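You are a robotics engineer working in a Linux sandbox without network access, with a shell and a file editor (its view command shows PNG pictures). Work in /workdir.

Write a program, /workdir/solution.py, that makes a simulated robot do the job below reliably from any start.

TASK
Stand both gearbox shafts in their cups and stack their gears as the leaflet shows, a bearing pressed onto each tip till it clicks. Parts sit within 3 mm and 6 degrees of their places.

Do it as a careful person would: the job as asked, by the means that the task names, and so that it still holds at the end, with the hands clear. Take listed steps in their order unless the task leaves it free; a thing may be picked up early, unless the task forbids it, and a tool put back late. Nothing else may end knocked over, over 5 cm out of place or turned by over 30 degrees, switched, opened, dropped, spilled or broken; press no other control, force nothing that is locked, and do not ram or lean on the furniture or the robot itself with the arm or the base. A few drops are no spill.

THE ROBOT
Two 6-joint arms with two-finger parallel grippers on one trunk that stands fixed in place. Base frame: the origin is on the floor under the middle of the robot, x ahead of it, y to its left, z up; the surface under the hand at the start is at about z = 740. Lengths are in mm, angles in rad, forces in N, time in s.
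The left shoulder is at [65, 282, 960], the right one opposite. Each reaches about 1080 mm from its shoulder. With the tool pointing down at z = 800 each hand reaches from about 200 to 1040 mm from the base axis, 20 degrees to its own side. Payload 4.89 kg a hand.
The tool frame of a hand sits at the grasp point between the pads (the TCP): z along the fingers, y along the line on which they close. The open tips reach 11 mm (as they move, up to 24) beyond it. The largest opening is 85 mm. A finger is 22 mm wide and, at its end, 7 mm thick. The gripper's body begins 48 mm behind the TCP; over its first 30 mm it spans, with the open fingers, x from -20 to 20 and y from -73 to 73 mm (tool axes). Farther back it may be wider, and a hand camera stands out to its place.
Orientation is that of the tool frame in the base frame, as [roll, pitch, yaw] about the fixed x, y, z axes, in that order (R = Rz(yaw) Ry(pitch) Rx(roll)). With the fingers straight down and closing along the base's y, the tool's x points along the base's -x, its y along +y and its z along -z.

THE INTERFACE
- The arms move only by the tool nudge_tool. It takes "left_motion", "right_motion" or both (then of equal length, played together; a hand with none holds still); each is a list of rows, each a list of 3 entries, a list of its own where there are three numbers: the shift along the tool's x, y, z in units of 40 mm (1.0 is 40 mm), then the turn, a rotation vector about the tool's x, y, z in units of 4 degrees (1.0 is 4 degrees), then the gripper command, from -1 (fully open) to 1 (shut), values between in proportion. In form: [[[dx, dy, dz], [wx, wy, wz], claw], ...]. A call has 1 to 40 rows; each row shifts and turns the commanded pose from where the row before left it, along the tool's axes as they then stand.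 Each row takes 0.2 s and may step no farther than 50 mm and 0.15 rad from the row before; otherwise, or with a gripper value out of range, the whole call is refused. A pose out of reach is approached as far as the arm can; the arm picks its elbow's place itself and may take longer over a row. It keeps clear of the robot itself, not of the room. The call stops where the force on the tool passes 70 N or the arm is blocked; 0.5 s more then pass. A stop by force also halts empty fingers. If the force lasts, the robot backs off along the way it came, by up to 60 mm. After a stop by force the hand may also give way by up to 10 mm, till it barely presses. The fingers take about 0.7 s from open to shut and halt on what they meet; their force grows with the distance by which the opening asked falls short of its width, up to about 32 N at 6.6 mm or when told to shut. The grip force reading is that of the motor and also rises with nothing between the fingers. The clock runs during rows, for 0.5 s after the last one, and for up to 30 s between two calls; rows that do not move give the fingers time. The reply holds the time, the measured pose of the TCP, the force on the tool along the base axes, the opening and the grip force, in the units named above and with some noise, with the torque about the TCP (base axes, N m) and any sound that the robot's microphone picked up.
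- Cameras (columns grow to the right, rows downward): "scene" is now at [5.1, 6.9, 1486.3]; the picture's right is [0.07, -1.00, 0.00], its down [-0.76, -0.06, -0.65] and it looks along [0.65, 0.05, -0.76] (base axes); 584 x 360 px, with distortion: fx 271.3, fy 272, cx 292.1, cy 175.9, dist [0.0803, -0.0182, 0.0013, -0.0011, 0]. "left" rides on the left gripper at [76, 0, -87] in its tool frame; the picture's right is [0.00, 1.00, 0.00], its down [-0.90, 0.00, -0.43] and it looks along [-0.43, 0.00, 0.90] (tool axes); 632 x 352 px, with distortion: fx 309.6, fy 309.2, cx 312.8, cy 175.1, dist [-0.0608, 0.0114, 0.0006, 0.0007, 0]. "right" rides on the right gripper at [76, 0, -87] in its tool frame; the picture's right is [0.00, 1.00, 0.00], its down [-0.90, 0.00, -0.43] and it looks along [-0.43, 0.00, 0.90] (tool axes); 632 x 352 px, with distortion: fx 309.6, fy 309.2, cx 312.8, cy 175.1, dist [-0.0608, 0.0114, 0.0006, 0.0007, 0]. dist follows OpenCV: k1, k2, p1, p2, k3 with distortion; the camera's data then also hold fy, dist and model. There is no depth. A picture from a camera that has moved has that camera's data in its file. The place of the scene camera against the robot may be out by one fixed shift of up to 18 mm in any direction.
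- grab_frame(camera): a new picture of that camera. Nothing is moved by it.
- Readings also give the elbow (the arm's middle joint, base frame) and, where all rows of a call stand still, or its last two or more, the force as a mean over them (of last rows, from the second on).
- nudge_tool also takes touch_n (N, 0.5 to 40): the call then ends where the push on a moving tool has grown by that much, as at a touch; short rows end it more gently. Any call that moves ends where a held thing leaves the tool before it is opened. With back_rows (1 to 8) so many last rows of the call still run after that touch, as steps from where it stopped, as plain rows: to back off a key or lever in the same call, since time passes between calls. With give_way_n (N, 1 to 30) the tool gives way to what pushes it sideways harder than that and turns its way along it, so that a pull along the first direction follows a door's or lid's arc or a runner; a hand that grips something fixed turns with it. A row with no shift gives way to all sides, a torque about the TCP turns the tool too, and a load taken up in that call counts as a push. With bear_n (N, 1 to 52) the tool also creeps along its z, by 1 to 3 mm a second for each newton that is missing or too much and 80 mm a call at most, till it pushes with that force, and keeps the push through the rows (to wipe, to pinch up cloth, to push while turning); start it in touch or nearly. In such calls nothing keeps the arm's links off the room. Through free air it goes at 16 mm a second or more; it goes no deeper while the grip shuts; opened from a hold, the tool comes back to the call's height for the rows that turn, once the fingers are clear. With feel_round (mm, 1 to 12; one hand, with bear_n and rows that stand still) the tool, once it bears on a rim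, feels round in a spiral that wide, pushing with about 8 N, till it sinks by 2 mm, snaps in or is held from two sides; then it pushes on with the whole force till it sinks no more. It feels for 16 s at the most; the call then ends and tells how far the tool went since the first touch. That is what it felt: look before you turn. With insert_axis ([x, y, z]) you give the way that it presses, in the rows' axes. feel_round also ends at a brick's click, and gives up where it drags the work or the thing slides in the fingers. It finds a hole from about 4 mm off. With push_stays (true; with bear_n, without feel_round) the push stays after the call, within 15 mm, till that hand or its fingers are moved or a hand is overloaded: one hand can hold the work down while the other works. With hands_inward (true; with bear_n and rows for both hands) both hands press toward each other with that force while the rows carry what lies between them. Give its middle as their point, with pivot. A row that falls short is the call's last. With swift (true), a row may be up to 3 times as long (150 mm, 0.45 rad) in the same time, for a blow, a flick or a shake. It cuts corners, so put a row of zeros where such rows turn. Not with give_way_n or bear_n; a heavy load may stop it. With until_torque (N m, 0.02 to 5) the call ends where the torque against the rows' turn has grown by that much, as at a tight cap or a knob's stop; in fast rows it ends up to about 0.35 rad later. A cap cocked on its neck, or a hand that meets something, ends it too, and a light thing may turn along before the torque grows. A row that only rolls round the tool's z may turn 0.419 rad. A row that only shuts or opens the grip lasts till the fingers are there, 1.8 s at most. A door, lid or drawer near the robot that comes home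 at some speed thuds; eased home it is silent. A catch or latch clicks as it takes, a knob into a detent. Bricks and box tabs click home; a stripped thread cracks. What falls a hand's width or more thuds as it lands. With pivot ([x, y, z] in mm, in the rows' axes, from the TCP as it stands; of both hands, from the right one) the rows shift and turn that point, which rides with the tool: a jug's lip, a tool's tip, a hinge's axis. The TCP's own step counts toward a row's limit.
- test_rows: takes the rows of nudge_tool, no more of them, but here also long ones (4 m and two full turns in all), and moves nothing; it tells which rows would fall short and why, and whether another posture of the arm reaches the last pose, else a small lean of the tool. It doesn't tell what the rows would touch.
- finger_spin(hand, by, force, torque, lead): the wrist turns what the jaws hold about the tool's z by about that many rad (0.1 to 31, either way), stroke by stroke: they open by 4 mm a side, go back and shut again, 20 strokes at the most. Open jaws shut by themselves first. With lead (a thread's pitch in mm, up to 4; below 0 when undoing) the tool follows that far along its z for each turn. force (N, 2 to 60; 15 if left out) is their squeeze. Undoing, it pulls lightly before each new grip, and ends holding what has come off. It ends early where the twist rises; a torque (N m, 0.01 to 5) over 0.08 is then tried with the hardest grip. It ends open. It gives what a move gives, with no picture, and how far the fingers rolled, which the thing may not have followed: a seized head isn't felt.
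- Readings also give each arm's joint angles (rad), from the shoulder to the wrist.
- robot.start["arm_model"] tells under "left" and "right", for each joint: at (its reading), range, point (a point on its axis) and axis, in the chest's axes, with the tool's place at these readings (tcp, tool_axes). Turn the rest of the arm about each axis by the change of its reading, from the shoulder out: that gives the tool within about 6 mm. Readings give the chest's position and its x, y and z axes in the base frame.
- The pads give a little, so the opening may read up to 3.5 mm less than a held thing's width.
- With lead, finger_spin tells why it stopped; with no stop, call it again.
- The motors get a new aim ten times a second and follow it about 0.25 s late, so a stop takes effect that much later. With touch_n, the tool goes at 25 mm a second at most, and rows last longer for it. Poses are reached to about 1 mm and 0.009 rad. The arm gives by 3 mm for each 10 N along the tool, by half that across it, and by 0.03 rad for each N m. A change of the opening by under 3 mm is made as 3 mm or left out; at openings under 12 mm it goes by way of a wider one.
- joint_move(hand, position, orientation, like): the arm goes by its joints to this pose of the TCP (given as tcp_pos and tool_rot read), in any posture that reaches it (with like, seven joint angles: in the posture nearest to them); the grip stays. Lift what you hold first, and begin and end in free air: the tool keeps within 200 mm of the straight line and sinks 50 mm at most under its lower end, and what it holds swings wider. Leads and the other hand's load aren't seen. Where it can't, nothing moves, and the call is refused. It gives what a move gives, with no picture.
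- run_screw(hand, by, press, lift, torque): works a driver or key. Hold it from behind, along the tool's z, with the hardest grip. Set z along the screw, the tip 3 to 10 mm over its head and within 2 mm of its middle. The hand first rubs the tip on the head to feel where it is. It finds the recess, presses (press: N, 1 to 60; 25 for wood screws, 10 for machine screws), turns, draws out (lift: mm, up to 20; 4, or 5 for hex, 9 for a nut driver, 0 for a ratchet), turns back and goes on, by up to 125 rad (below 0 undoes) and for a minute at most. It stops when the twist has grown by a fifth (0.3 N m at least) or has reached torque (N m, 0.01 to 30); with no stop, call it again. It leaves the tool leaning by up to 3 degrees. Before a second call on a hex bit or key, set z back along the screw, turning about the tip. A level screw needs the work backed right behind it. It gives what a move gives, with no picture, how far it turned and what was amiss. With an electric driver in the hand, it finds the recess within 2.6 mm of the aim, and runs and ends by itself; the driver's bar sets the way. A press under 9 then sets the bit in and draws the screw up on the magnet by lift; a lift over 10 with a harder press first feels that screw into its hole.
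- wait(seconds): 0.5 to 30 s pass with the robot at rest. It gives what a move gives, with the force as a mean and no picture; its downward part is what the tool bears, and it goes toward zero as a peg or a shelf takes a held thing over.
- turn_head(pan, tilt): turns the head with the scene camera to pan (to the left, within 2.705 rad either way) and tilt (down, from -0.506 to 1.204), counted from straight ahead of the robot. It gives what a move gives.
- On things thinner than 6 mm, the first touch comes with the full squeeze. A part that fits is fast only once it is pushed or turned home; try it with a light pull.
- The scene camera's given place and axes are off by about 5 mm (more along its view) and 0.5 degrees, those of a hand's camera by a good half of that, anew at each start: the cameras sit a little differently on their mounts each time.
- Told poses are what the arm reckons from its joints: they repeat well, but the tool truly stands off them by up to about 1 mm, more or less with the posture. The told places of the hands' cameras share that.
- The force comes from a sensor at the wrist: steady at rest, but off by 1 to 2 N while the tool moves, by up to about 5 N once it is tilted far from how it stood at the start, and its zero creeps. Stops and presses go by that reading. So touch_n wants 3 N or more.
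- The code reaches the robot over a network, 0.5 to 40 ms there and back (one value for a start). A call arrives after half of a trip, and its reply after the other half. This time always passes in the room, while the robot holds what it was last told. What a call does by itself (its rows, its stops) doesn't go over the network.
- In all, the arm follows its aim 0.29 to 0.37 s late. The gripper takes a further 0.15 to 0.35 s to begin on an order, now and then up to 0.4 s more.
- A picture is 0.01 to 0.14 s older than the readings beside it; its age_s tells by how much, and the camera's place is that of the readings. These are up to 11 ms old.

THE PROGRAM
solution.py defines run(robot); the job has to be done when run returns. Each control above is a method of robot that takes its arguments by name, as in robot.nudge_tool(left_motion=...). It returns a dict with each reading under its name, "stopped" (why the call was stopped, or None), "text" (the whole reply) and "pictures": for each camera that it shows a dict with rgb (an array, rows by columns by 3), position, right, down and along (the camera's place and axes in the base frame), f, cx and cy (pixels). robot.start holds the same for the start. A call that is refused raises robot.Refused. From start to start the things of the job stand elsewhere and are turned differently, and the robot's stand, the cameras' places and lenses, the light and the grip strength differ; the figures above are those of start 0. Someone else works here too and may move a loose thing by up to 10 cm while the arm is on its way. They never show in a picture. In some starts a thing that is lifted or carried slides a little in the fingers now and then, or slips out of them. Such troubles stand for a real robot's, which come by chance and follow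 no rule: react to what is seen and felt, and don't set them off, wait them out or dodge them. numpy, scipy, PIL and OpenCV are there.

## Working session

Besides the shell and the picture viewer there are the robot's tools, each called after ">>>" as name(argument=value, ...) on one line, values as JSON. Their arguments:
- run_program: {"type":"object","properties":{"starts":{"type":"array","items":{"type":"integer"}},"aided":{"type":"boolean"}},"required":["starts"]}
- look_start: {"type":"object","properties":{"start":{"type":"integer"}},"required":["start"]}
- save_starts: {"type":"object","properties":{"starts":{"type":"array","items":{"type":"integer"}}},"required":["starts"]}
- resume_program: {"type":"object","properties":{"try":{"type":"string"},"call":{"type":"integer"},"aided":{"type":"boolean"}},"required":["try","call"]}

Start 0 reads:
t: 0.0
left_tcp_pos: [664.4, 308.6, 1058.1]
left_tool_rot: [-3.142, 0.0, -3.141]
left_wrist_force: [0.0, 0.0, 0.0]
left_torque: [0.0, 0.0, 0.0]
left_grip_width: 85.2
left_grip_force: 0.1
left_joint angles: [-0.038, 0.271, 0.0, 1.478, 1.749, 1.571, -0.038]
left_elbow: [174.0, 417.0, 1369.0]
right_tcp_pos: [534.9, -166.8, 1079.5]
right_tool_rot: [-3.141, 0.0, 3.14]
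right_wrist_force: [0.0, 0.0, 0.0]
right_torque: [0.0, 0.0, 0.0]
right_grip_width: 85.2
right_grip_force: 0.0
right_joint angles: [0.237, 0.08, 0.0, 1.649, 1.731, 1.571, 0.239]
right_elbow: [91.9, -405.2, 1384.1]
chest position: [-0.1, -0.0, 960.1]
chest axes: [[1.0, 0.0, 0.0], [0.0, 1.0, 0.0], [0.0, 0.0, 1.0]]
head pan, tilt: [0.075, 0.866]
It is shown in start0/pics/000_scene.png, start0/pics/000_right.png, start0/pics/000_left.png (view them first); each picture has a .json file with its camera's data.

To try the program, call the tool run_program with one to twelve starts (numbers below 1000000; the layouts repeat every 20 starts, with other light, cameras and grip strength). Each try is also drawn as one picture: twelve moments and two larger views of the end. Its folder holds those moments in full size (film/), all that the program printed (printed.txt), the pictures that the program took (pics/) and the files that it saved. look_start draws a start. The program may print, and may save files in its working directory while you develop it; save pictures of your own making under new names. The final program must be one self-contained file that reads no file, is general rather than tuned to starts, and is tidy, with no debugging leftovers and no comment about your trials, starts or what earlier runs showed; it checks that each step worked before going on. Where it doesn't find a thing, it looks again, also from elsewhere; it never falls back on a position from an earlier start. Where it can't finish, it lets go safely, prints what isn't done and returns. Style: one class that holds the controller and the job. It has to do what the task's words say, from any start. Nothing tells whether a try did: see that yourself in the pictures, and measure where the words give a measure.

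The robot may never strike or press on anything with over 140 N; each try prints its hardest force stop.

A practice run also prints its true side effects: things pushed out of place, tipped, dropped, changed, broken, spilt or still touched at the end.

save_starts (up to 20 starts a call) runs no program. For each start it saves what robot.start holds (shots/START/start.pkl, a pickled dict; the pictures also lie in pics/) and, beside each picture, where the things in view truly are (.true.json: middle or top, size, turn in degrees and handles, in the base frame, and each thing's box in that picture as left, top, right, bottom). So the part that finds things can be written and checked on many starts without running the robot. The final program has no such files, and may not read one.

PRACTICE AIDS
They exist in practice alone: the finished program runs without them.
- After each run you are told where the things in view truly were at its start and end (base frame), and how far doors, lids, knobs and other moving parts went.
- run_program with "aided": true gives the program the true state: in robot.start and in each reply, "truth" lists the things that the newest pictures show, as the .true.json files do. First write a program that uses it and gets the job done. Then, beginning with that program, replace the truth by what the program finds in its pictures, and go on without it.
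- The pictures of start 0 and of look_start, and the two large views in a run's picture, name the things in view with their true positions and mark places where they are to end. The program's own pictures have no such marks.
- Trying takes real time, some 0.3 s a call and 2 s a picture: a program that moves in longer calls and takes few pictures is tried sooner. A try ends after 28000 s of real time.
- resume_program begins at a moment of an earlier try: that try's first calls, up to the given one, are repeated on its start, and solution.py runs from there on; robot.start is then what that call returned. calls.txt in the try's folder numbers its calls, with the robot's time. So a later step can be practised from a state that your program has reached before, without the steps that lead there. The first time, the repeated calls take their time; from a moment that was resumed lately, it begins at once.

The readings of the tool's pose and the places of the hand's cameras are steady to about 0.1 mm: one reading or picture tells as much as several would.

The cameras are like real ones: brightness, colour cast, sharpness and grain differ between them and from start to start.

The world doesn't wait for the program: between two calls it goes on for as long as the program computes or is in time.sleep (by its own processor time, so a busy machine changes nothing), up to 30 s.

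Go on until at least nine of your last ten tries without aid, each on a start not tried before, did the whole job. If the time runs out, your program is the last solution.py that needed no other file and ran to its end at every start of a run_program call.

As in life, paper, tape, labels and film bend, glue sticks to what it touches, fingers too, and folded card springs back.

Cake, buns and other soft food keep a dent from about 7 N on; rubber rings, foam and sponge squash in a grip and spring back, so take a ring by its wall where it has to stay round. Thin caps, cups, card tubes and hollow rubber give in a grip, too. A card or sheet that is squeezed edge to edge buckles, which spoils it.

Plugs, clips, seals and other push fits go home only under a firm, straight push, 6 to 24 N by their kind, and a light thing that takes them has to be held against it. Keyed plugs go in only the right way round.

```bash
cd /workdir && ls -laR . | head -50 && cat start0/pics/*.json; nproc; free -g; python3 -c "import cv2, scipy, numpy; print(cv2.__version__, scipy.__version__, numpy.__version__)"
```

```text
.:
total 16
drwxr-xr-x  4 agent agent 4096 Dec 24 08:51 .
drwxr-xr-x 22 root  root  4096 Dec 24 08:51 ..
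drwxr-xr-x  2 agent agent 4096 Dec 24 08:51 pics
drwxr-xr-x  3 agent agent 4096 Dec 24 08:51 start0

./pics:
total 8
drwxr-xr-x 2 agent agent 4096 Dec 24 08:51 .
drwxr-xr-x 4 agent agent 4096 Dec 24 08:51 ..

./start0:
total 12
drwxr-xr-x 3 agent agent 4096 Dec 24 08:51 .
drwxr-xr-x 4 agent agent 4096 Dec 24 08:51 ..
drwxr-xr-x 2 agent agent 4096 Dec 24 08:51 pics

./start0/pics:
total 924
drwxr-xr-x 2 agent agent   4096 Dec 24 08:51 .
drwxr-xr-x 3 agent agent   4096 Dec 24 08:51 ..
-rw-r--r-- 1 agent agent    272 Jan  1  1970 000_left.json
-rw-r--r-- 1 agent agent 267415 Jan  1  1970 000_left.png
-rw-r--r-- 1 agent agent    272 Jan  1  1970 000_right.json
-rw-r--r-- 1 agent agent 350010 Jan  1  1970 000_right.png
-rw-r--r-- 1 agent agent    269 Jan  1  1970 000_scene.json
-rw-r--r-- 1 agent agent 299861 Jan  1  1970 000_scene.png
{"position": [588.1, 309.4, 1145.8], "right": [0.0015, 1.0, -0.0009], "down": [0.9022, -0.001, 0.4312], "along": [0.4312, -0.0015, -0.9022], "f": 309.6, "cx": 312.8, "cy": 175.1, "fy": 309.2, "dist": [-0.0608, 0.0114, 0.0006, 0.0007, 0], "model": "radial", "age_s": 0.048}{"position": [458.8, -167.9, 1166.4], "right": [0.002, 1.0, -0.0011], "down": [0.9021, -0.0014, 0.4316], "along": [0.4316, -0.0019, -0.9021], "f": 309.6, "cx": 312.8, "cy": 175.1, "fy": 309.2, "dist": [-0.0608, 0.0114, 0.0006, 0.0007, 0], "model": "radial", "age_s": 0.03}{"position": [5.1, 6.9, 1486.3], "right": [0.0749, -0.9972, 0.0], "down": [-0.759, -0.057, -0.6486], "along": [0.6468, 0.0486, -0.7611], "f": 271.3, "cx": 292.1, "cy": 175.9, "fy": 272.0, "dist": [0.0803, -0.0182, 0.0013, -0.0011, 0], "model": "radial", "age_s": 0.036}2
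               total        used        free      shared  buff/cache   available
Mem:               3           0           3           0           0           3
Swap:              0           0           0
4.12.0 1.16.1 2.3.5
```

View /workdir/start0/pics/000_scene.png

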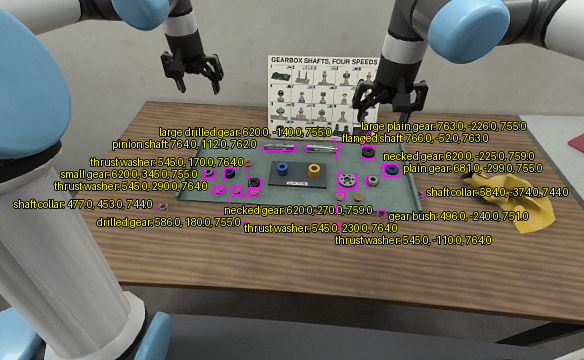

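View /workdir/start0/pics/000_right.png

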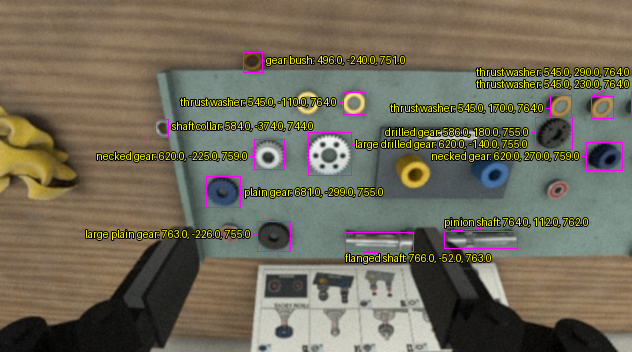

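View /workdir/start0/pics/000_left.png

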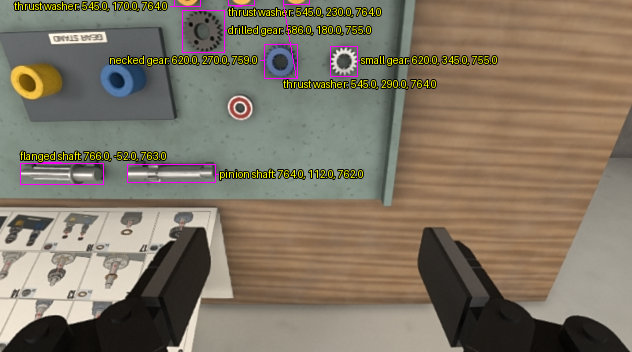

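>>> save_starts(starts=[0,1,2,3,4,5,6,7,8,9,10,11,12,13,14,15,16,17,18,19])

```text
shots/0: start.pkl, pics/000_scene.true.json, pics/000_right.true.json, pics/000_left.true.json
shots/1: start.pkl, pics/000_scene.true.json, pics/000_right.true.json, pics/000_left.true.json
shots/2: start.pkl, pics/000_scene.true.json, pics/000_right.true.json, pics/000_left.true.json
shots/3: start.pkl, pics/000_scene.true.json, pics/000_right.true.json, pics/000_left.true.json
shots/4: start.pkl, pics/000_scene.true.json, pics/000_right.true.json, pics/000_left.true.json
shots/5: start.pkl, pics/000_scene.true.json, pics/000_right.true.json, pics/000_left.true.json
shots/6: start.pkl, pics/000_scene.true.json, pics/000_right.true.json, pics/000_left.true.json
shots/7: start.pkl, pics/000_scene.true.json, pics/000_right.true.json, pics/000_left.true.json
shots/8: start.pkl, pics/000_scene.true.json, pics/000_right.true.json, pics/000_left.true.json
shots/9: start.pkl, pics/000_scene.true.json, pics/000_right.true.json, pics/000_left.true.json
shots/10: start.pkl, pics/000_scene.true.json, pics/000_right.true.json, pics/000_left.true.json
shots/11: start.pkl, pics/000_scene.true.json, pics/000_right.true.json, pics/000_left.true.json
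shots/12: start.pkl, pics/000_scene.true.json, pics/000_right.true.json, pics/000_left.true.json
shots/13: start.pkl, pics/000_scene.true.json, pics/000_right.true.json, pics/000_left.true.json
shots/14: start.pkl, pics/000_scene.true.json, pics/000_right.true.json, pics/000_left.true.json
shots/15: start.pkl, pics/000_scene.true.json, pics/000_right.true.json, pics/000_left.true.json
shots/16: start.pkl, pics/000_scene.true.json, pics/000_right.true.json, pics/000_left.true.json
shots/17: start.pkl, pics/000_scene.true.json, pics/000_right.true.json, pics/000_left.true.json
shots/18: start.pkl, pics/000_scene.true.json, pics/000_right.true.json, pics/000_left.true.json
shots/19: start.pkl, pics/000_scene.true.json, pics/000_right.true.json, pics/000_left.true.json
```

>>> look_start(start=1)

```text
t: 0.0
left_tcp_pos: [523.3, 201.5, 1050.3]
left_tool_rot: [-3.141, 0.0, 3.141]
left_wrist_force: [0.0, 0.0, 0.0]
left_torque: [0.0, 0.0, 0.0]
left_grip_width: 85.3
left_grip_force: 0.1
left_joint angles: [0.176, 0.031, 0.0, 1.777, 1.808, 1.571, 0.176]
left_elbow: [71.9, 411.0, 1385.1]
right_tcp_pos: [516.9, -217.5, 1073.6]
right_tool_rot: [-3.142, 0.0, -3.142]
right_wrist_force: [0.0, 0.0, 0.0]
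right_torque: [0.0, 0.0, 0.0]
right_grip_width: 85.3
right_grip_force: 0.1
right_joint angles: [0.147, -0.01, 0.0, 1.759, 1.749, 1.571, 0.147]
right_elbow: [55.3, -414.1, 1384.8]
chest position: [0.2, -0.1, 959.8]
chest axes: [[1.0, 0.0, 0.0], [0.0, 1.0, 0.0], [0.0, 0.0, 1.0]]
head pan, tilt: [0.009, 0.852]
pictures: runs/002_start1/pics/000_scene.png, runs/002_start1/pics/000_right.png, runs/002_start1/pics/000_left.png
```

```bash
cd /workdir && ls shots/0 shots/0/pics; cat shots/0/pics/000_scene.true.json; echo; python3 -c "
import pickle
s=pickle.load(open('shots/0/start.pkl','rb'))
for k,v in s.items():
    if k!='pictures': print(k, v)
for k,v in s['pictures'].items(): print(k, {a:(b if a!='rgb' else b.shape) for a,b in v.items()})
"
```

```text
shots/0:
pics
start.pkl

shots/0/pics:
000_left.json
000_left.png
000_left.true.json
000_right.json
000_right.png
000_right.true.json
000_scene.json
000_scene.png
000_scene.true.json
{"time_s": 0.0, "things": [{"name": "pinion shaft", "centre": [764.0, 112.0, 762.0], "size": [24.0, 24.0, 118.0], "yaw": 160.0, "tilt": 92, "foot_top_z": [748.0, 777.0], "box": [263, 143, 294, 150]}, {"name": "flanged shaft", "centre": [766.0, -52.0, 763.0], "size": [30.0, 30.0, 118.0], "yaw": 147.0, "tilt": 92, "foot_top_z": [745.0, 782.0], "box": [306, 143, 338, 151]}, {"name": "thrust washer", "centre": [545.0, 170.0, 764.0], "size": [28.0, 28.0, 2.0], "yaw": -90.0, "tilt": 0, "foot_top_z": [763.0, 765.0], "box": [250, 187, 259, 194]}, {"name": "drilled gear", "centre": [586.0, 180.0, 755.0], "size": [44.0, 44.0, 12.0], "yaw": -34.0, "tilt": 0, "foot_top_z": [749.0, 761.0], "box": [247, 177, 260, 188]}, {"name": "thrust washer", "centre": [545.0, 230.0, 764.0], "size": [28.0, 28.0, 2.0], "yaw": -90.0, "tilt": 0, "foot_top_z": [763.0, 765.0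], "box": [232, 186, 240, 194]}, {"name": "necked gear", "centre": [620.0, 270.0, 759.0], "size": [38.0, 38.0, 20.0], "yaw": -90.0, "tilt": 0, "foot_top_z": [749.0, 769.0], "box": [224, 168, 235, 179]}, {"name": "shaft collar", "centre": [477.0, 453.0, 744.0], "size": [24.0, 24.0, 8.0], "yaw": 173.0, "tilt": 0, "foot_top_z": [740.0, 748.0], "box": [159, 203, 167, 211]}, {"name": "small gear", "centre": [620.0, 345.0, 755.0], "size": [32.0, 32.0, 12.0], "yaw": -90.0, "tilt": 0, "foot_top_z": [749.0, 761.0], "box": [204, 169, 214, 178]}, {"name": "thrust washer", "centre": [545.0, 290.0, 764.0], "size": [28.0, 28.0, 2.0], "yaw": -90.0, "tilt": 0, "foot_top_z": [763.0, 765.0], "box": [214, 186, 222, 192]}, {"name": "gear bush", "centre": [496.0, -240.0, 751.0], "size": [22.0, 22.0, 12.0], "yaw": -105.0, "tilt": 31, "foot_top_z": [738.0, 763.0], "box": [377, 210, 385, 217]}, {"name": "large drilled gear", "centre": [620.0, -140.0, 755.0], "size": [61.0, 61.0, 12.0], "yaw": -90.0, "tilt": 0, "foot_top_z": [749.0, 761.0], "box": [338, 173, 356, 188]}, {"name": "thrust washer", "centre": [545.0, -110.0, 764.0], "size": [28.0, 28.0, 2.0], "yaw": -90.0, "tilt": 0, "foot_top_z": [763.0, 765.0], "box": [335, 192, 344, 199]}, {"name": "necked gear", "centre": [620.0, -225.0, 759.0], "size": [42.0, 42.0, 20.0], "yaw": -90.0, "tilt": 0, "foot_top_z": [749.0, 769.0], "box": [366, 175, 379, 187]}, {"name": "shaft collar", "centre": [584.0, -374.0, 744.0], "size": [24.0, 24.0, 8.0], "yaw": -95.0, "tilt": 0, "foot_top_z": [740.0, 748.0], "box": [417, 191, 423, 199]}, {"name": "plain gear", "centre": [681.0, -299.0, 755.0], "size": [47.0, 47.0, 12.0], "yaw": 124.0, "tilt": 0, "foot_top_z": [749.0, 761.0], "box": [384, 164, 399, 176]}, {"name": "large plain gear", "centre": [763.0, -226.0,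 755.0], "size": [52.0, 52.0, 12.0], "yaw": -104.0, "tilt": 0, "foot_top_z": [749.0, 761.0], "box": [361, 146, 375, 158]}]}
stopped None
text t: 0.0
left_tcp_pos: [664.4, 308.6, 1058.1]
left_tool_rot: [-3.142, 0.0, -3.141]
left_wrist_force: [0.0, 0.0, 0.0]
left_torque: [0.0, 0.0, 0.0]
left_grip_width: 85.2
left_grip_force: 0.1
left_joint angles: [-0.038, 0.271, 0.0, 1.478, 1.749, 1.571, -0.038]
left_elbow: [174.0, 417.0, 1369.0]
right_tcp_pos: [534.9, -166.8, 1079.5]
right_tool_rot: [-3.141, 0.0, 3.14]
right_wrist_force: [0.0, 0.0, 0.0]
right_torque: [0.0, 0.0, 0.0]
right_grip_width: 85.2
right_grip_force: 0.0
right_joint angles: [0.237, 0.08, 0.0, 1.649, 1.731, 1.571, 0.239]
right_elbow: [91.9, -405.2, 1384.1]
chest position: [-0.1, -0.0, 960.1]
chest axes: [[1.0, 0.0, 0.0], [0.0, 1.0, 0.0], [0.0, 0.0, 1.0]]
head pan, tilt: [0.075, 0.866]
t 0.0
left_tcp_pos [664.4, 308.6, 1058.1]
left_tool_rot [-3.142, 0.0, -3.141]
left_wrist_force [0.0, 0.0, 0.0]
left_torque [0.0, 0.0, 0.0]
left_grip_width 85.2
left_grip_force 0.1
left_joint angles [-0.038, 0.271, 0.0, 1.478, 1.749, 1.571, -0.038]
left_elbow [174.0, 417.0, 1369.0]
right_tcp_pos [534.9, -166.8, 1079.5]
right_tool_rot [-3.141, 0.0, 3.14]
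right_wrist_force [0.0, 0.0, 0.0]
right_torque [0.0, 0.0, 0.0]
right_grip_width 85.2
right_grip_force 0.0
right_joint angles [0.237, 0.08, 0.0, 1.649, 1.731, 1.571, 0.239]
right_elbow [91.9, -405.2, 1384.1]
chest position [-0.1, -0.0, 960.1]
chest axes [[1.0, 0.0, 0.0], [0.0, 1.0, 0.0], [0.0, 0.0, 1.0]]
head pan, tilt [0.075, 0.866]
arm_model {'left': {'at': [-0.03752, 0.27105, 0.0, 1.47777, 1.74917, 1.5708, -0.03787], 'range': [[-2.96706, 2.96706], [-1.65806, 1.95477], [0.0, 0.0], [0.03491, 2.86234], [-1.15192, 4.76475], [-2.96706, 2.96706], [-3.05433, 3.05433]], 'point': [[60.0, 420.0, 0.0], [65.2, 282.1, 0.0], [65.2, 282.1, 0.0], [174.0, 417.3, 409.5], [559.5, 431.8, 340.1], [564.3, 304.9, 340.1], [664.2, 308.6, 240.1]], 'axis': [[0.0, 0.0, -1.0], [-0.0376, 0.9993, 0.0], [0.0, 0.0, 0.0], [-0.0376, 0.9993, 0.0], [0.0376, -0.9993, 0.0], [0.9993, 0.0376, 0.0003], [-0.0003, 0.0, 1.0]], 'slides': [False, False, False, False, False, False, False], 'tcp': [664.3, 308.6, 98.1], 'tool_axes': [[-1.0, 0.0003, -0.0003], [0.0003, 1.0, 0.0], [0.0003, 0.0, -1.0]]}, 'right': {'at': [0.23806, 0.08046, 0.0, 1.64969, 1.73067, 1.57097, 0.23911], 'range': [[-2.96706, 2.96706], [-1.65806, 1.95477], [0.0, 0.0], [0.03491, 2.86234], [-1.15192, 4.76475], [-2.96706, 2.96706], [-3.05433, 3.05433]], 'point': [[60.0, -420.0, 0.0], [27.5, -285.9, 0.0], [27.5, -285.9, 0.0], [91.5, -405.1, 423.6], [467.6, -313.9, 361.4], [437.7, -190.5, 361.4], [534.9, -166.9, 261.5]], 'axis': [[0.0, 0.0, 1.0], [-0.2358, 0.9718, 0.0], [0.0, 0.0, 0.0], [-0.2358, 0.9718, 0.0], [0.2358, -0.9718, 0.0], [-0.9718, -0.2358, -0.0006], [0.0006, -0.0001, -1.0]], 'slides': [False, False, False, False, False, False, False], 'tcp': [535.0, -166.9, 119.4], 'tool_axes': [[-1.0, 0.001, -0.0006], [0.001, 1.0, -0.0001], [0.0006, -0.0001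, -1.0]]}}
scene {'position': array([   5.1,    6.9, 1486.3]), 'right': array([ 0.0749, -0.9972,  0.    ]), 'down': array([-0.759 , -0.057 , -0.6486]), 'along': array([ 0.6468,  0.0486, -0.7611]), 'f': 271.3, 'cx': 292.1, 'cy': 175.9, 'fy': 272.0, 'dist': array([ 0.0803, -0.0182,  0.0013, -0.0011,  0.    ]), 'model': 'radial', 'age_s': 0.036, 'rgb': (360, 584, 3)}
right {'position': array([ 458.8, -167.9, 1166.4]), 'right': array([ 0.002 ,  1.    , -0.0011]), 'down': array([ 0.9021, -0.0014,  0.4316]), 'along': array([ 0.4316, -0.0019, -0.9021]), 'f': 309.6, 'cx': 312.8, 'cy': 175.1, 'fy': 309.2, 'dist': array([-0.0608,  0.0114,  0.0006,  0.0007,  0.    ]), 'model': 'radial', 'age_s': 0.03, 'rgb': (352, 632, 3)}
left {'position': array([ 588.1,  309.4, 1145.8]), 'right': array([ 1.5e-03,  1.0e+00, -9.0e-04]), 'down': array([ 0.9022, -0.001 ,  0.4312]), 'along': array([ 0.4312, -0.0015, -0.9022]), 'f': 309.6, 'cx': 312.8, 'cy': 175.1, 'fy': 309.2, 'dist': array([-0.0608,  0.0114,  0.0006,  0.0007,  0.    ]), 'model': 'radial', 'age_s': 0.048, 'rgb': (352, 632, 3)}
```

View /workdir/runs/002_start1/pics/000_scene.png

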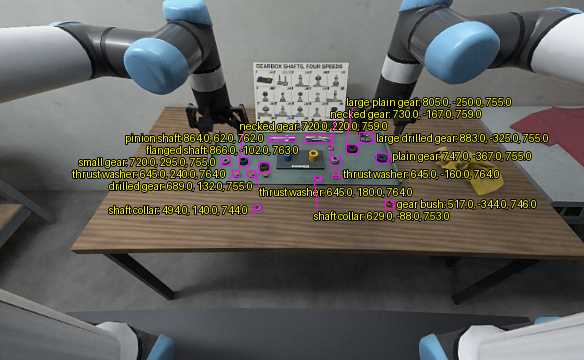

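View /workdir/runs/002_start1/pics/000_left.png

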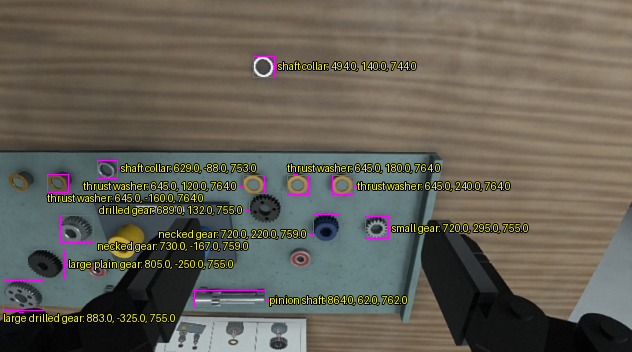

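```bash
cd /workdir && cat > dump.py <<'E'
import json,sys
for s in map(int,sys.argv[1:]):
    seen={}
    for c in ['scene','left','right']:
        j=json.load(open(f'shots/{s}/pics/000_{c}.true.json'))
        for k in j:
            if k not in('time_s','things'): print(k,j[k])
        for t in j['things']:
            t.pop('box')
            seen[(t['name'],tuple(t.get('centre',t.get('top',[]))))]=t
    print('== start',s)
    for k in sorted(seen):
        t=seen[k]
        print('  ',' '.join(f'{v}' if a in('name','centre','size','yaw','tilt','foot_top_z') else f'{a}={v}' for a,v in t.items()).replace('.0',''))
E
python3 dump.py 0 1 2 3 4
```

```text
Traceback (most recent call last):
  File "/workdir/dump.py", line 9, in <module>
    t.pop('box')
    ~~~~~^^^^^^^
KeyError: 'box'
```

```bash
cd /workdir && mkdir -p v && python3 -c "
import pickle,numpy as np,cv2
ims=[pickle.load(open(f'shots/{s}/start.pkl','rb'))['pictures']['scene']['rgb'] for s in range(20)]
print([i.shape for i in ims])
ims=[cv2.resize(i,(584,360))[20:280,80:504] for i in ims]
m=np.vstack([np.hstack(ims[i*4:i*4+4]) for i in range(5)])
cv2.imwrite('v/m.png',m[...,::-1])
"
```

```text
[(360, 584, 3), (360, 584, 3), (360, 584, 3), (360, 584, 3), (360, 584, 3), (360, 584, 3), (360, 584, 3), (360, 584, 3), (360, 584, 3), (360, 584, 3), (360, 584, 3), (360, 584, 3), (360, 584, 3), (360, 584, 3), (360, 584, 3), (360, 584, 3), (360, 584, 3), (360, 584, 3), (360, 584, 3), (360, 584, 3)]
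```

View /workdir/v/m.png

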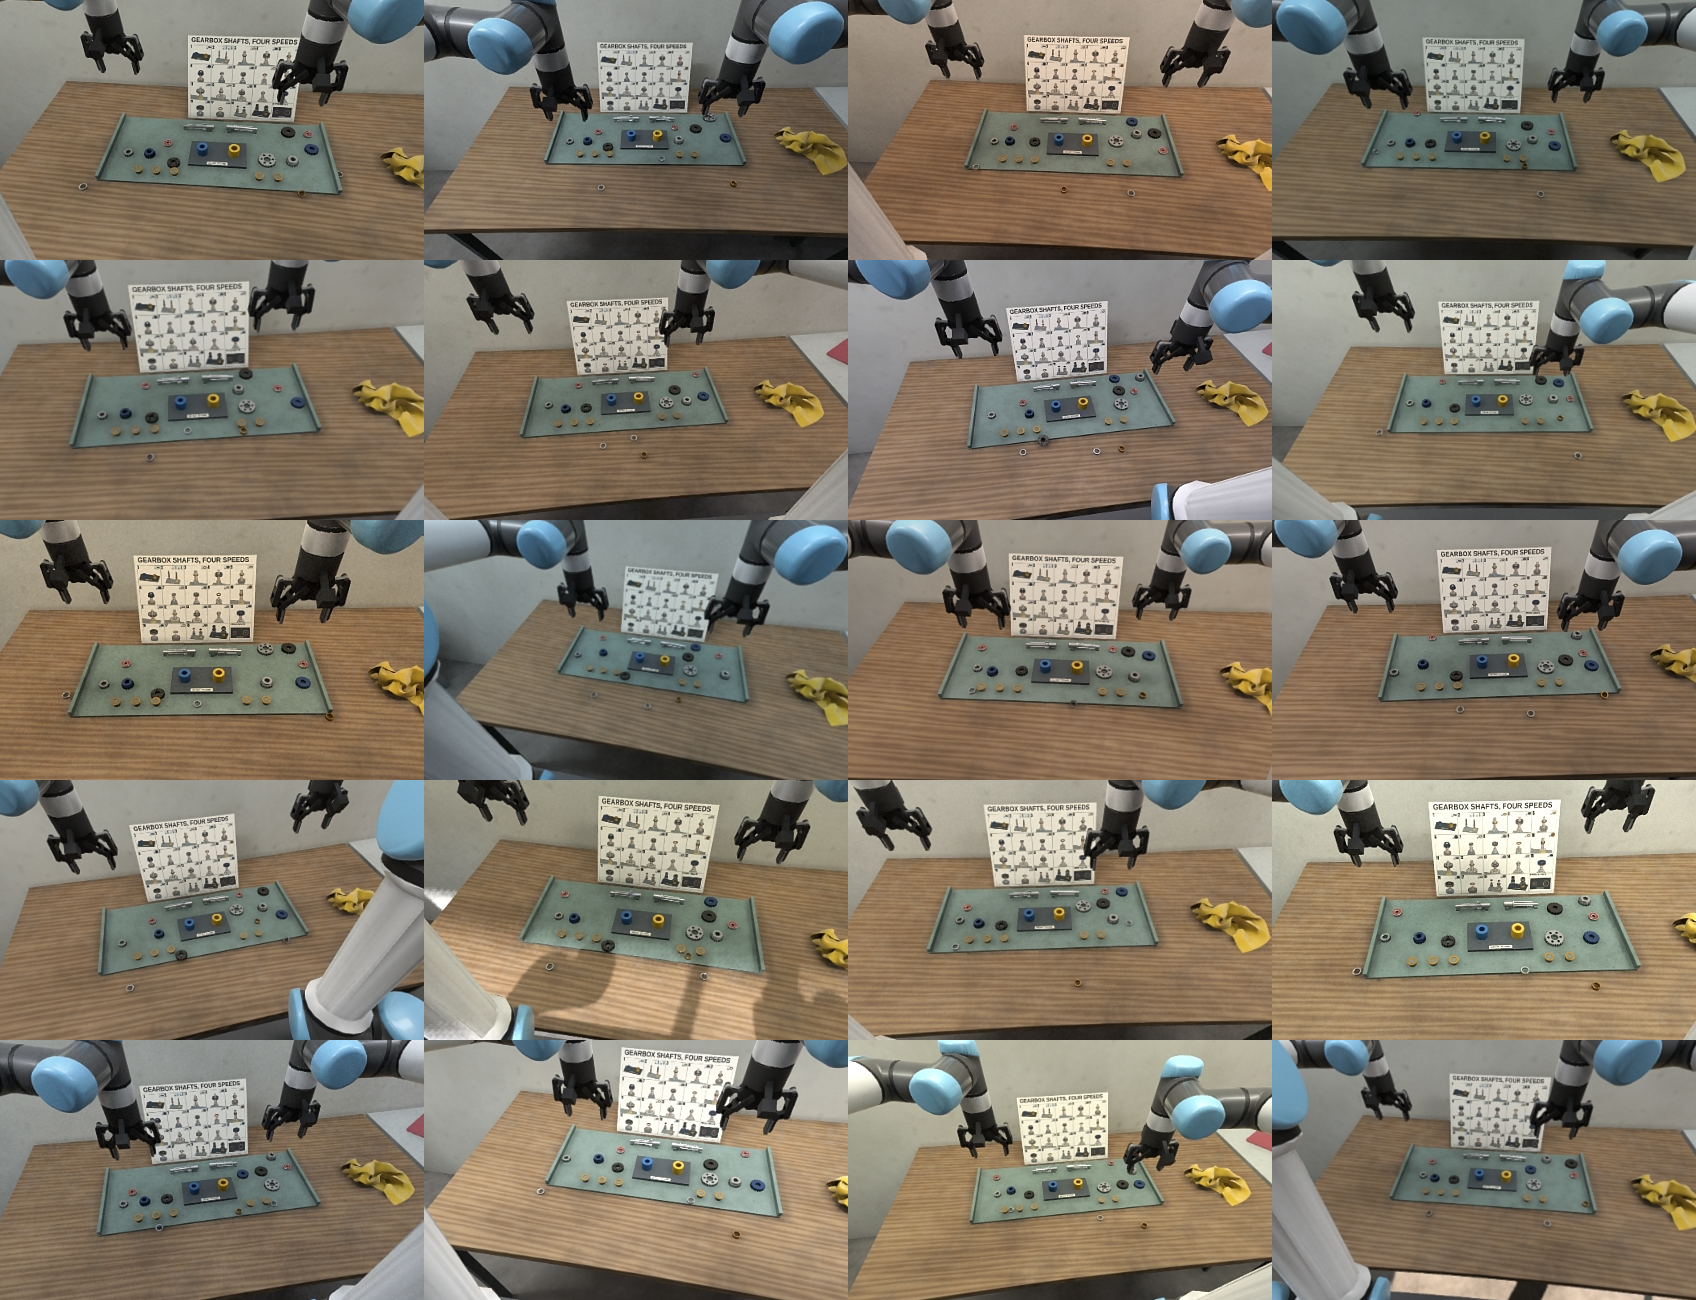

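```bash
cd /workdir && sed -i "s/t.pop('box')/t.pop('box',0)/" dump.py && python3 dump.py 0 1 2 6 12
```

```text
== start 0
   drilled gear [586, 180, 755] [44, 44, 12] -34 0 [749, 761]
   flanged shaft [766, -52, 763] [30, 30, 118] 147 92 [745, 782]
   gear bush [496, -240, 751] [22, 22, 12] -105 31 [738, 763]
   large drilled gear [620, -140, 755] [61, 61, 12] -90 0 [749, 761]
   large plain gear [763, -226, 755] [52, 52, 12] -104 0 [749, 761]
   necked gear [620, -225, 759] [42, 42, 20] -90 0 [749, 769]
   necked gear [620, 270, 759] [38, 38, 20] -90 0 [749, 769]
   pinion shaft [764, 112, 762] [24, 24, 118] 160 92 [748, 777]
   plain gear [681, -299, 755] [47, 47, 12] 124 0 [749, 761]
   shaft collar [477, 453, 744] [24, 24, 8] 173 0 [740, 748]
   shaft collar [584, -374, 744] [24, 24, 8] -95 0 [740, 748]
   small gear [620, 345, 755] [32, 32, 12] -90 0 [749, 761]
   thrust washer [545, -110, 764] [28, 28, 2] -90 0 [763, 765]
   thrust washer [545, 170, 764] [28, 28, 2] -90 0 [763, 765]
   thrust washer [545, 230, 764] [28, 28, 2] -90 0 [763, 765]
   thrust washer [545, 290, 764] [28, 28, 2] -90 0 [763, 765]
== start 1
   drilled gear [689, 132, 755] [44, 44, 12] -170 0 [749, 761]
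   flanged shaft [866, -102, 763] [30, 30, 118] 147 92 [745, 782]
   gear bush [517, -344, 746] [22, 22, 12] -40 0 [740, 752]
   large drilled gear [883, -325, 755] [61, 61, 12] -18 0 [749, 761]
   large plain gear [805, -250, 755] [52, 52, 12] -90 0 [749, 761]
   necked gear [720, 220, 759] [38, 38, 20] -90 0 [749, 769]
   necked gear [730, -167, 759] [42, 42, 20] 158 0 [749, 769]
   pinion shaft [864, 62, 762] [24, 24, 118] 160 92 [748, 777]
   plain gear [747, -367, 755] [47, 47, 12] 101 0 [749, 761]
   shaft collar [494, 140, 744] [24, 24, 8] -69 0 [740, 748]
   shaft collar [629, -88, 753] [24, 24, 8] -71 0 [749, 757]
   small gear [720, 295, 755] [32, 32, 12] -90 0 [749, 761]
   thrust washer [645, -160, 764] [28, 28, 2] -90 0 [763, 765]
   thrust washer [645, 120, 764] [28, 28, 2] -90 0 [763, 765]
   thrust washer [645, 180, 764] [28, 28, 2] -90 0 [763, 765]
   thrust washer [645, 240, 764] [28, 28, 2] -90 0 [763, 765]
== start 2
   drilled gear [639, 131, 755] [44, 44, 12] -167 0 [749, 761]
   flanged shaft [766, -102, 763] [30, 30, 118] 147 92 [745, 782]
   gear bush [430, 7, 746] [22, 22, 12] -48 0 [740, 752]
   large drilled gear [657, -193, 755] [61, 61, 12] -151 0 [749, 761]
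   large plain gear [707, -351, 755] [52, 52, 12] 8 0 [749, 761]
   necked gear [637, 230, 759] [38, 38, 20] -52 0 [749, 769]
   necked gear [696, -278, 759] [42, 42, 20] 177 0 [749, 769]
   pinion shaft [764, 62, 762] [24, 24, 118] 160 92 [748, 777]
   plain gear [771, -270, 755] [47, 47, 12] 178 0 [749, 761]
   shaft collar [429, -222, 744] [24, 24, 8] 91 0 [740, 748]
   shaft collar [509, 331, 753] [24, 24, 8] 42 0 [749, 757]
   small gear [634, 291, 755] [32, 32, 12] 59 0 [749, 761]
   thrust washer [545, -160, 764] [28, 28, 2] -90 0 [763, 765]
   thrust washer [545, 120, 764] [28, 28, 2] -90 0 [763, 765]
   thrust washer [545, 180, 764] [28, 28, 2] -90 0 [763, 765]
   thrust washer [545, 240, 764] [28, 28, 2] -90 0 [763, 765]
== start 6
   drilled gear [449, 0, 753] [44, 44, 12] 152 20 [737, 769]
   flanged shaft [716, -202, 763] [30, 30, 118] 147 92 [745, 782]
   gear bush [378, -280, 746] [22, 22, 12] -89 0 [740, 752]
   large drilled gear [578, -337, 755] [61, 61, 12] 164 0 [749, 761]
   large plain gear [655, -350, 755] [52, 52, 12] -90 0 [749, 761]
   necked gear [577, 44, 759] [38, 38, 20] -149 0 [749, 769]
   necked gear [720, -466, 759] [42, 42, 20] 124 0 [749, 769]
   pinion shaft [714, -38, 762] [24, 24, 118] 160 92 [748, 777]
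   plain gear [730, -351, 755] [47, 47, 12] -121 0 [749, 761]
   shaft collar [381, -188, 744] [24, 24, 8] 112 0 [740, 748]
   shaft collar [413, 77, 744] [24, 24, 8] 16 0 [740, 748]
   small gear [592, 194, 755] [32, 32, 12] 146 0 [749, 761]
   thrust washer [495, -260, 764] [28, 28, 2] -90 0 [763, 765]
   thrust washer [495, 20, 764] [28, 28, 2] -90 0 [763, 765]
   thrust washer [495, 80, 764] [28, 28, 2] -90 0 [763, 765]
   thrust washer [495, 140, 764] [28, 28, 2] -90 0 [763, 765]
== start 12
   drilled gear [467, -13, 755] [44, 44, 12] 86 0 [749, 761]
   flanged shaft [716, -202, 763] [30, 30, 118] 147 92 [745, 782]
   gear bush [558, -339, 755] [22, 22, 12] 34 0 [749, 761]
   large drilled gear [638, -275, 755] [61, 61, 12] -91 0 [749, 761]
   large plain gear [721, -426, 755] [52, 52, 12] 61 0 [749, 761]
   necked gear [581, 57, 759] [38, 38, 20] 79 0 [749, 769]
   necked gear [625, -386, 759] [42, 42, 20] 169 0 [749, 769]
   pinion shaft [714, -38, 762] [24, 24, 118] 160 92 [748, 777]
   plain gear [570, -450, 755] [47, 47, 12] -90 0 [749, 761]
   shaft collar [384, 171, 744] [24, 24, 8] -4 0 [740, 748]
   shaft collar [448, -417, 750] [24, 24, 8] -51 32 [737, 762]
   small gear [570, 195, 755] [32, 32, 12] -90 0 [749, 761]
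   thrust washer [495, -260, 764] [28, 28, 2] -90 0 [763, 765]
   thrust washer [495, 20, 764] [28, 28, 2] -90 0 [763, 765]
   thrust washer [495, 80, 764] [28, 28, 2] -90 0 [763, 765]
   thrust washer [495, 140, 764] [28, 28, 2] -90 0 [763, 765]
```

```bash
cd /workdir && cat > base.py <<'E'
import numpy as np, cv2, pickle
from scipy.spatial.transform import Rotation as Rot

DOWN = np.diag([-1.0, 1.0, -1.0])
def rz(a): return Rot.from_euler('z', a, degrees=True).as_matrix()
def ry(a): return Rot.from_euler('y', a, degrees=True).as_matrix()
def rx(a): return Rot.from_euler('x', a, degrees=True).as_matrix()

class Dev:
    def __init__(s, robot):
        s.r = robot; s.last = robot.start; s.claw = {'left': -1.0, 'right': -1.0}; s.n = 0
        for h in s.claw:
            if s.last[h+'_grip_force'] > 8: s.claw[h] = 1.0
            else: s.claw[h] = float(np.clip(1 - 2*s.last[h+'_grip_width']/85, -1, 1))
    def pose(s, h):
        return np.array(s.last[h+'_tcp_pos'], float), Rot.from_euler('xyz', s.last[h+'_tool_rot']).as_matrix()
    def rows(s, h, p, R, step=45., turn=0.13, claw=None, frm=None):
        p0, R0 = frm or s.pose(h)
        R = R0 if R is None else R
        p = np.array(p, float)
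        rv = Rot.from_matrix(R0.T @ R).as_rotvec()
        n = max(1, int(np.ceil(max(np.linalg.norm(p-p0)/step, np.linalg.norm(rv)/turn))))
        out = []
        for i in range(n):
            Ri = R0 @ Rot.from_rotvec(rv*i/n).as_matrix()
            out.append([(Ri.T@(p-p0)/n/40).tolist(), (np.degrees(rv/n)/4).tolist(), s.claw[h] if claw is None else claw])
        return out
    def nudge(s, h, rows, **k):
        for i in range(0, len(rows), 40):
            s.last = s.r.nudge_tool(**{h+'_motion': rows[i:i+40]}, **k)
            if s.last['stopped']: break
        return s.last
    def still(s, h, n): return [[[0,0,0],[0,0,0],s.claw[h]]]*n
    def move(s, h, p, R=None, step=45., turn=0.13, hold=0, **k):
        r = s.nudge(h, s.rows(h, p, R, step, turn)+s.still(h, hold), **k)
        s.show(h, 'move %s' % np.round(p,1))
        return r
    def grip(s, h, w, n=1):
        s.claw[h] = float(np.clip(1-2*w/85, -1, 1))
        r = s.nudge(h, s.still(h, n)); s.show(h, 'grip %s' % w); return r
    def show(s, h, tag):
        r = s.last
        print(tag, '| t', r['t'], r[h+'_tcp_pos'], r[h+'_tool_rot'], 'F', r[h+'_wrist_force'], 'T', r[h+'_torque'], 'w', r[h+'_grip_width'], r[h+'_grip_force'], 'STOP' if r['stopped'] else '', r['stopped'] or '', [(k, v) for k, v in r.items() if k not in s.r.start and k != 'truth'] or '')
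    def pic(s, cam, name=None):
        r = s.r.grab_frame(camera=cam)
        p = dict(r['pictures'][cam]); p['cam'] = cam
        if cam != 'scene':
            p['tcp'], p['R'] = s.pose(cam); p['w'] = s.last[cam+'_grip_width']
        p['truth'] = r.get('truth')
        pickle.dump(p, open('%s.pkl' % (name or 'p%03d' % s.n), 'wb')); s.n += 1
        return p
    def camto(s, h, c, R, **k):
        return s.move(h, np.array(c, float) - R @ np.array([76, 0, -87.]), R, **k)
E
cat > e1.py <<'E'
def run(robot):
    d = Dev(robot)
    print(robot.start.get('truth'))
    print([a for a in dir(robot) if not a.startswith('_')])
    d.move('left', [500, 450, 1060], DOWN)
    print(d.last['text']); print(d.last.keys(), d.last['pictures'].keys())
    R = ry(-50) @ DOWN
    d.camto('right', [560, -50, 1000], R, hold=2)
    r = robot.grab_frame(camera='right'); print(r['text'], r.keys())
    d.pic('right')
    for z, x in ((1020, 700), (930, 690), (860, 670)):
        for y in (-190, -50, 90):
            d.camto('right', [x, y, z], R if z > 900 else ry(-45)@DOWN, hold=2)
            d.pic('right')
    d.pic('scene')
E
cat base.py e1.py > solution.py
```

```text
(no output)
```

>>> run_program(starts=[0], aided=true)

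```text
start 0: the program ran to its end; ended at 22 s after 23 calls; force stops 0; side effects: none; picture: runs/003_start0/film.png
truly, at the start (base frame, mm): pinion shaft middle [764.0, 112.0, 762.0], turned 160.0 degrees; flanged shaft middle [766.0, -52.0, 763.0], turned 147.0 degrees; thrust washer middle [545.0, 170.0, 764.0], turned -90.0 degrees; drilled gear middle [586.0, 180.0, 755.0], turned -34.0 degrees; thrust washer middle [545.0, 230.0, 764.0], turned -90.0 degrees; necked gear middle [620.0, 270.0, 759.0], turned -90.0 degrees; shaft collar middle [477.0, 453.0, 744.0], turned 173.0 degrees; small gear middle [620.0, 345.0, 755.0], turned -90.0 degrees; thrust washer middle [545.0, 290.0, 764.0], turned -90.0 degrees; gear bush middle [496.0, -240.0, 751.0], turned -105.0 degrees; large drilled gear middle [620.0, -140.0, 755.0], turned -90.0 degrees; thrust washer middle [545.0, -110.0, 764.0], turned -90.0 degrees; necked gear middle [620.0, -225.0, 759.0], turned -90.0 degrees; shaft collar middle [584.0, -374.0, 744.0], turned -95.0 degrees; plain gear middle [681.0, -299.0, 755.0], turned 124.0 degrees; large plain gear middle [763.0, -226.0, 755.0], turned -104.0 degrees
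truly, at the end (base frame, mm): pinion shaft middle [764.0, 112.0, 762.0], turned 160.0 degrees; flanged shaft middle [766.0, -52.0, 763.0], turned 147.0 degrees; thrust washer middle [545.0, 170.0, 764.0], turned -90.0 degrees; drilled gear middle [586.0, 180.0, 755.0], turned -34.0 degrees; thrust washer middle [545.0, 230.0, 764.0], turned -90.0 degrees; necked gear middle [620.0, 270.0, 759.0], turned -90.0 degrees; shaft collar middle [477.0, 453.0, 744.0], turned 173.0 degrees; small gear middle [620.0, 345.0, 755.0], turned -90.0 degrees; thrust washer middle [545.0, 290.0, 764.0], turned -90.0 degrees; thrust washer middle [545.0, -110.0, 764.0], turned -90.0 degrees; shaft bearing middle [676.0, 216.0, 754.0], turned 95.0 degrees; gearbox job board middle [660.0, 30.0, 754.0], turned -90.0 degrees; gear stand middle [635.0, 30.0, 771.0], turned -90.0 degrees; leaflet middle [929.0, -47.0, 873.0], turned -90.0 degrees
orce', [0.63, -0.23, -0.09]), ('right_mean force', [-0.43, -1.05, -0.42]), ("right joints allow a turn about the tool's z of", [2.793, -3.142])]
move [ 815.5  -50.  1022.3] | t 8.0 [815.5, -50.2, 1022.7] [-3.14, 0.873, -3.14] F [-0.5, -0.9, -0.2] T [0.02, -0.07, 0.1] w 85.2 0.0   [('left_mean force', [0.45, -0.25, 0.21]), ('right_mean force', [-0.15, -0.9, -0.26]), ("right joints allow a turn about the tool's z of", [2.793, -3.316])]
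move [ 815.5   90.  1022.3] | t 9.9 [815.9, 89.9, 1022.3] [-3.14, 0.873, -3.14] F [-0.4, -1.0, -0.4] T [0.03, -0.08, 0.11] w 85.2 0.1   [('left_mean force', [0.35, -0.07, 0.04]), ('right_mean force', [-0.11, -0.66, -0.19]), ("right joints allow a turn about the tool's z of", [2.618, -3.316])]
move [ 805.5 -190.   932.3] | t 12.3 [804.2, -190.0, 932.3] [-3.14, 0.873, -3.14] F [-0.6, -0.7, -0.1] T [0.02, -0.06, 0.07] w 85.2 0.0   [('left_mean force', [0.38, -0.05, -0.12]), ('right_mean force', [-0.98, -1.06, -0.37]), ("right joints allow a turn about the tool's z of", [2.793, -3.142])]
move [805.5 -50.  932.3] | t 14.2 [806.4, -49.6, 932.3] [3.131, 0.869, 3.132] F [-1.0, -1.5, -0.5] T [0.08, -0.14, 0.16] w 85.2 0.1   [('left_mean force', [0.71, -0.21, -0.02]), ('right_mean force', [-0.37, -0.89, -0.61]), ("right joints allow a turn about the tool's z of", [2.793, -3.316])]
move [805.5  90.  932.3] | t 16.0 [805.3, 89.9, 932.5] [-3.14, 0.871, -3.141] F [-0.5, -1.0, -0.6] T [0.04, -0.12, 0.12] w 85.2 0.1   [('left_mean force', [0.53, -0.06, -0.17]), ('right_mean force', [-0.07, -0.76, -0.42]), ("right joints allow a turn about the tool's z of", [2.618, -3.316])]
move [ 785.3 -190.   852.2] | t 18.4 [785.8, -190.4, 852.8] [-3.137, 0.789, -3.137] F [-0.3, -0.3, -0.3] T [-0.03, -0.06, 0.03] w 85.2 0.2   [('left_mean force', [0.48, 0.01, -0.12]), ('right_mean force', [-0.75, -0.87, -0.53]), ("right joints allow a turn about the tool's z of", [2.793, -3.142])]
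move [785.3 -50.  852.2] | t 20.3 [784.8, -50.0, 851.7] [3.136, 0.785, 3.136] F [-0.4, -0.9, -0.2] T [0.04, -0.06, 0.07] w 85.2 0.1   [('left_mean force', [0.35, -0.23, -0.14]), ('right_mean force', [-0.09, -0.74, -0.27]), ("right joints allow a turn about the tool's z of", [2.618, -3.316])]
move [785.3  90.  852.2] | t 22.1 [784.8, 90.3, 851.6] [-3.135, 0.784, -3.136] F [-0.5, -1.0, -0.2] T [0.04, -0.07, 0.08] w 85.2 0.0   [('left_mean force', [0.21, -0.09, 0.13]), ('right_mean force', [-0.24, -0.63, -0.34]), ("right joints allow a turn about the tool's z of", [2.618, -3.491])]
```

```bash
cd /workdir && ls -R runs/003_start0 | head -70; head -c 6000 runs/003_start0/printed.txt | tail -c 3400; cat runs/003_start0/calls.txt | head -5 | cut -c1-300
```

```text
runs/003_start0:
calls.txt
film
film.png
p000.pkl
p001.pkl
p002.pkl
p003.pkl
p004.pkl
p005.pkl
p006.pkl
p007.pkl
p008.pkl
p009.pkl
p010.pkl
pics
printed.txt
solution.py

runs/003_start0/film:
00_0s.png
01_0s.png
02_6s.png
03_6s.png
04_12s.png
05_12s.png
06_18s.png
07_18s.png
08_22s.png
09_22s.png
10_22s.png
11_22s.png

runs/003_start0/pics:
000_left.json
000_left.png
000_right.json
000_right.png
000_scene.json
000_scene.png
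003_right.json
003_right.png
004_right.json
004_right.png
007_right.json
007_right.png
009_right.json
009_right.png
011_right.json
011_right.png
014_right.json
014_right.png
016_right.json
016_right.png
018_right.json
018_right.png
021_right.json
021_right.png
023_right.json
023_right.png
025_right.json
025_right.png
026_scene.json
026_scene.png
_force: [0.3, -0.3, 0.3]
left_torque: [0.07, 0.03, -0.02]
left_grip_width: 85.2
left_grip_force: 0.1
left_joint angles: [-0.38, -0.154, 0.0, 1.925, 1.773, 1.567, -0.38]
left_elbow: [2.1, 389.0, 1379.9]
right_tcp_pos: [534.9, -166.7, 1079.5]
right_tool_rot: [-3.141, 0.0, 3.14]
right_wrist_force: [0.1, 0.2, 0.0]
right_torque: [-0.02, 0.02, -0.01]
right_grip_width: 85.2
right_grip_force: 0.1
right_joint angles: [0.237, 0.08, 0.0, 1.649, 1.731, 1.571, 0.239]
right_elbow: [91.9, -405.2, 1384.1]
left joints allow a turn about the tool's z of: [2.618, -3.316]
chest position: [-0.1, -0.0, 960.1]
chest axes: [[1.0, 0.0001, 0.0], [-0.0001, 1.0, 0.0], [0.0, 0.0, 1.0]]
head pan, tilt: [0.075, 0.866]
dict_keys(['stopped', 'text', 't', 'left_tcp_pos', 'left_tool_rot', 'left_wrist_force', 'left_torque', 'left_grip_width', 'left_grip_force', 'left_joint angles', 'left_elbow', 'right_tcp_pos', 'right_tool_rot', 'right_wrist_force', 'right_torque', 'right_grip_width', 'right_grip_force', 'right_joint angles', 'right_elbow', "left joints allow a turn about the tool's z of", 'chest position', 'chest axes', 'head pan, tilt', 'truth', 'pictures']) dict_keys([])
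move [ 675.5  -50.  1002.3] | t 4.1 [675.5, -50.1, 1002.6] [-3.142, 0.875, -3.14] F [-0.7, -1.1, -0.5] T [0.03, -0.11, 0.11] w 85.2 0.1   [('left_mean force', [0.42, -0.08, -0.16]), ('right_mean force', [-0.53, -1.03, 0.24]), ("right joints allow a turn about the tool's z of", [2.618, -3.316])]
taken dict_keys(['stopped', 'text', 'taken', 'truth', 'pictures'])
move [ 815.5 -190.  1022.3] | t 6.2 [815.6, -189.8, 1021.6] [-3.14, 0.873, -3.14] F [-1.2, -0.9, -0.3] T [0.01, -0.13, 0.08] w 85.2 0.0   [('left_mean force', [0.63, -0.23, -0.09]), ('right_mean force', [-0.43, -1.05, -0.42]), ("right joints allow a turn about the tool's z of", [2.793, -3.142])]
move [ 815.5  -50.  1022.3] | t 8.0 [815.5, -50.2, 1022.7] [-3.14, 0.873, -3.14] F [-0.5, -0.9, -0.2] T [0.02, -0.07, 0.1] w 85.2 0.0   [('left_mean force', [0.45, -0.25, 0.21]), ('right_mean force', [-0.15, -0.9, -0.26]), ("right joints allow a turn about the tool's z of", [2.793, -3.316])]
move [ 815.5   90.  1022.3] | t 9.9 [815.9, 89.9, 1022.3] [-3.14, 0.873, -3.14] F [-0.4, -1.0, -0.4] T [0.03, -0.08, 0.11] w 85.2 0.1   [('left_mean force', [0.35, -0.07, 0.04]), ('right_mean force', [-0.11, -0.66, -0.19]), ("right joints allow a turn about the tool's z of", [2.618, -3.316])]
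move [ 805.5 -190.   932.3] | t 12.3 [804.2, -190.0, 932.3] [-3.14, 0.873, -3.14] F [-0.6, -0.7, -0.1] T [0.02, -0.06, 0.07] w 85.2 0.0   [('left_mean force', [0.38, -0.05, -0.12]), ('right_mean force', [-0.98, -1.06, -0.37]), ("right joints allow a turn about the tool's z of", [2.793, -3.142])]
move [805.5 -50.  932.3] | t 14.2 [806.4, -49.6, 932.3] [3.131, 0.869, 3.132] F [-1.0, -1.5, -0.5] T [0.08, -0.14, 0.16] w 85.2 0.1   [('left_mean force', [0.71, -0.21, -0.02]), ('right_mean force', [-0.37, -0.89, -0.61]), ("right joints allow a turn about the tool's z of", [2.793, -3.316])]
move [805.5  90.  932.3] | t 16.0 [805.3, 89.9, 932.5] [-3.14, 0.871, -3.141] F [-0.5, -1.0, -0.6] T [0.04, -0.12, 0.12] w 85.2 0.1   [('left_mean force', [0.53, -0.06, -0.17]), ('right_mean force', [-0.07, -0.76, -0.42]), ("right joints allow a turn about the tool's z of", [2.618, -3.316])]
move [ 785.3 -190.   852.2] | t 18.4 [785.8, -190.4, 852.8] [-3.137, 0.789, -3.137] F [-0.3, -0.3, -0.3] T [-0.01 1.7 s nudge_tool
2 4.1 s nudge_tool
3 4.1 s grab_frame
4 4.1 s grab_frame
5 6.2 s nudge_tool
```

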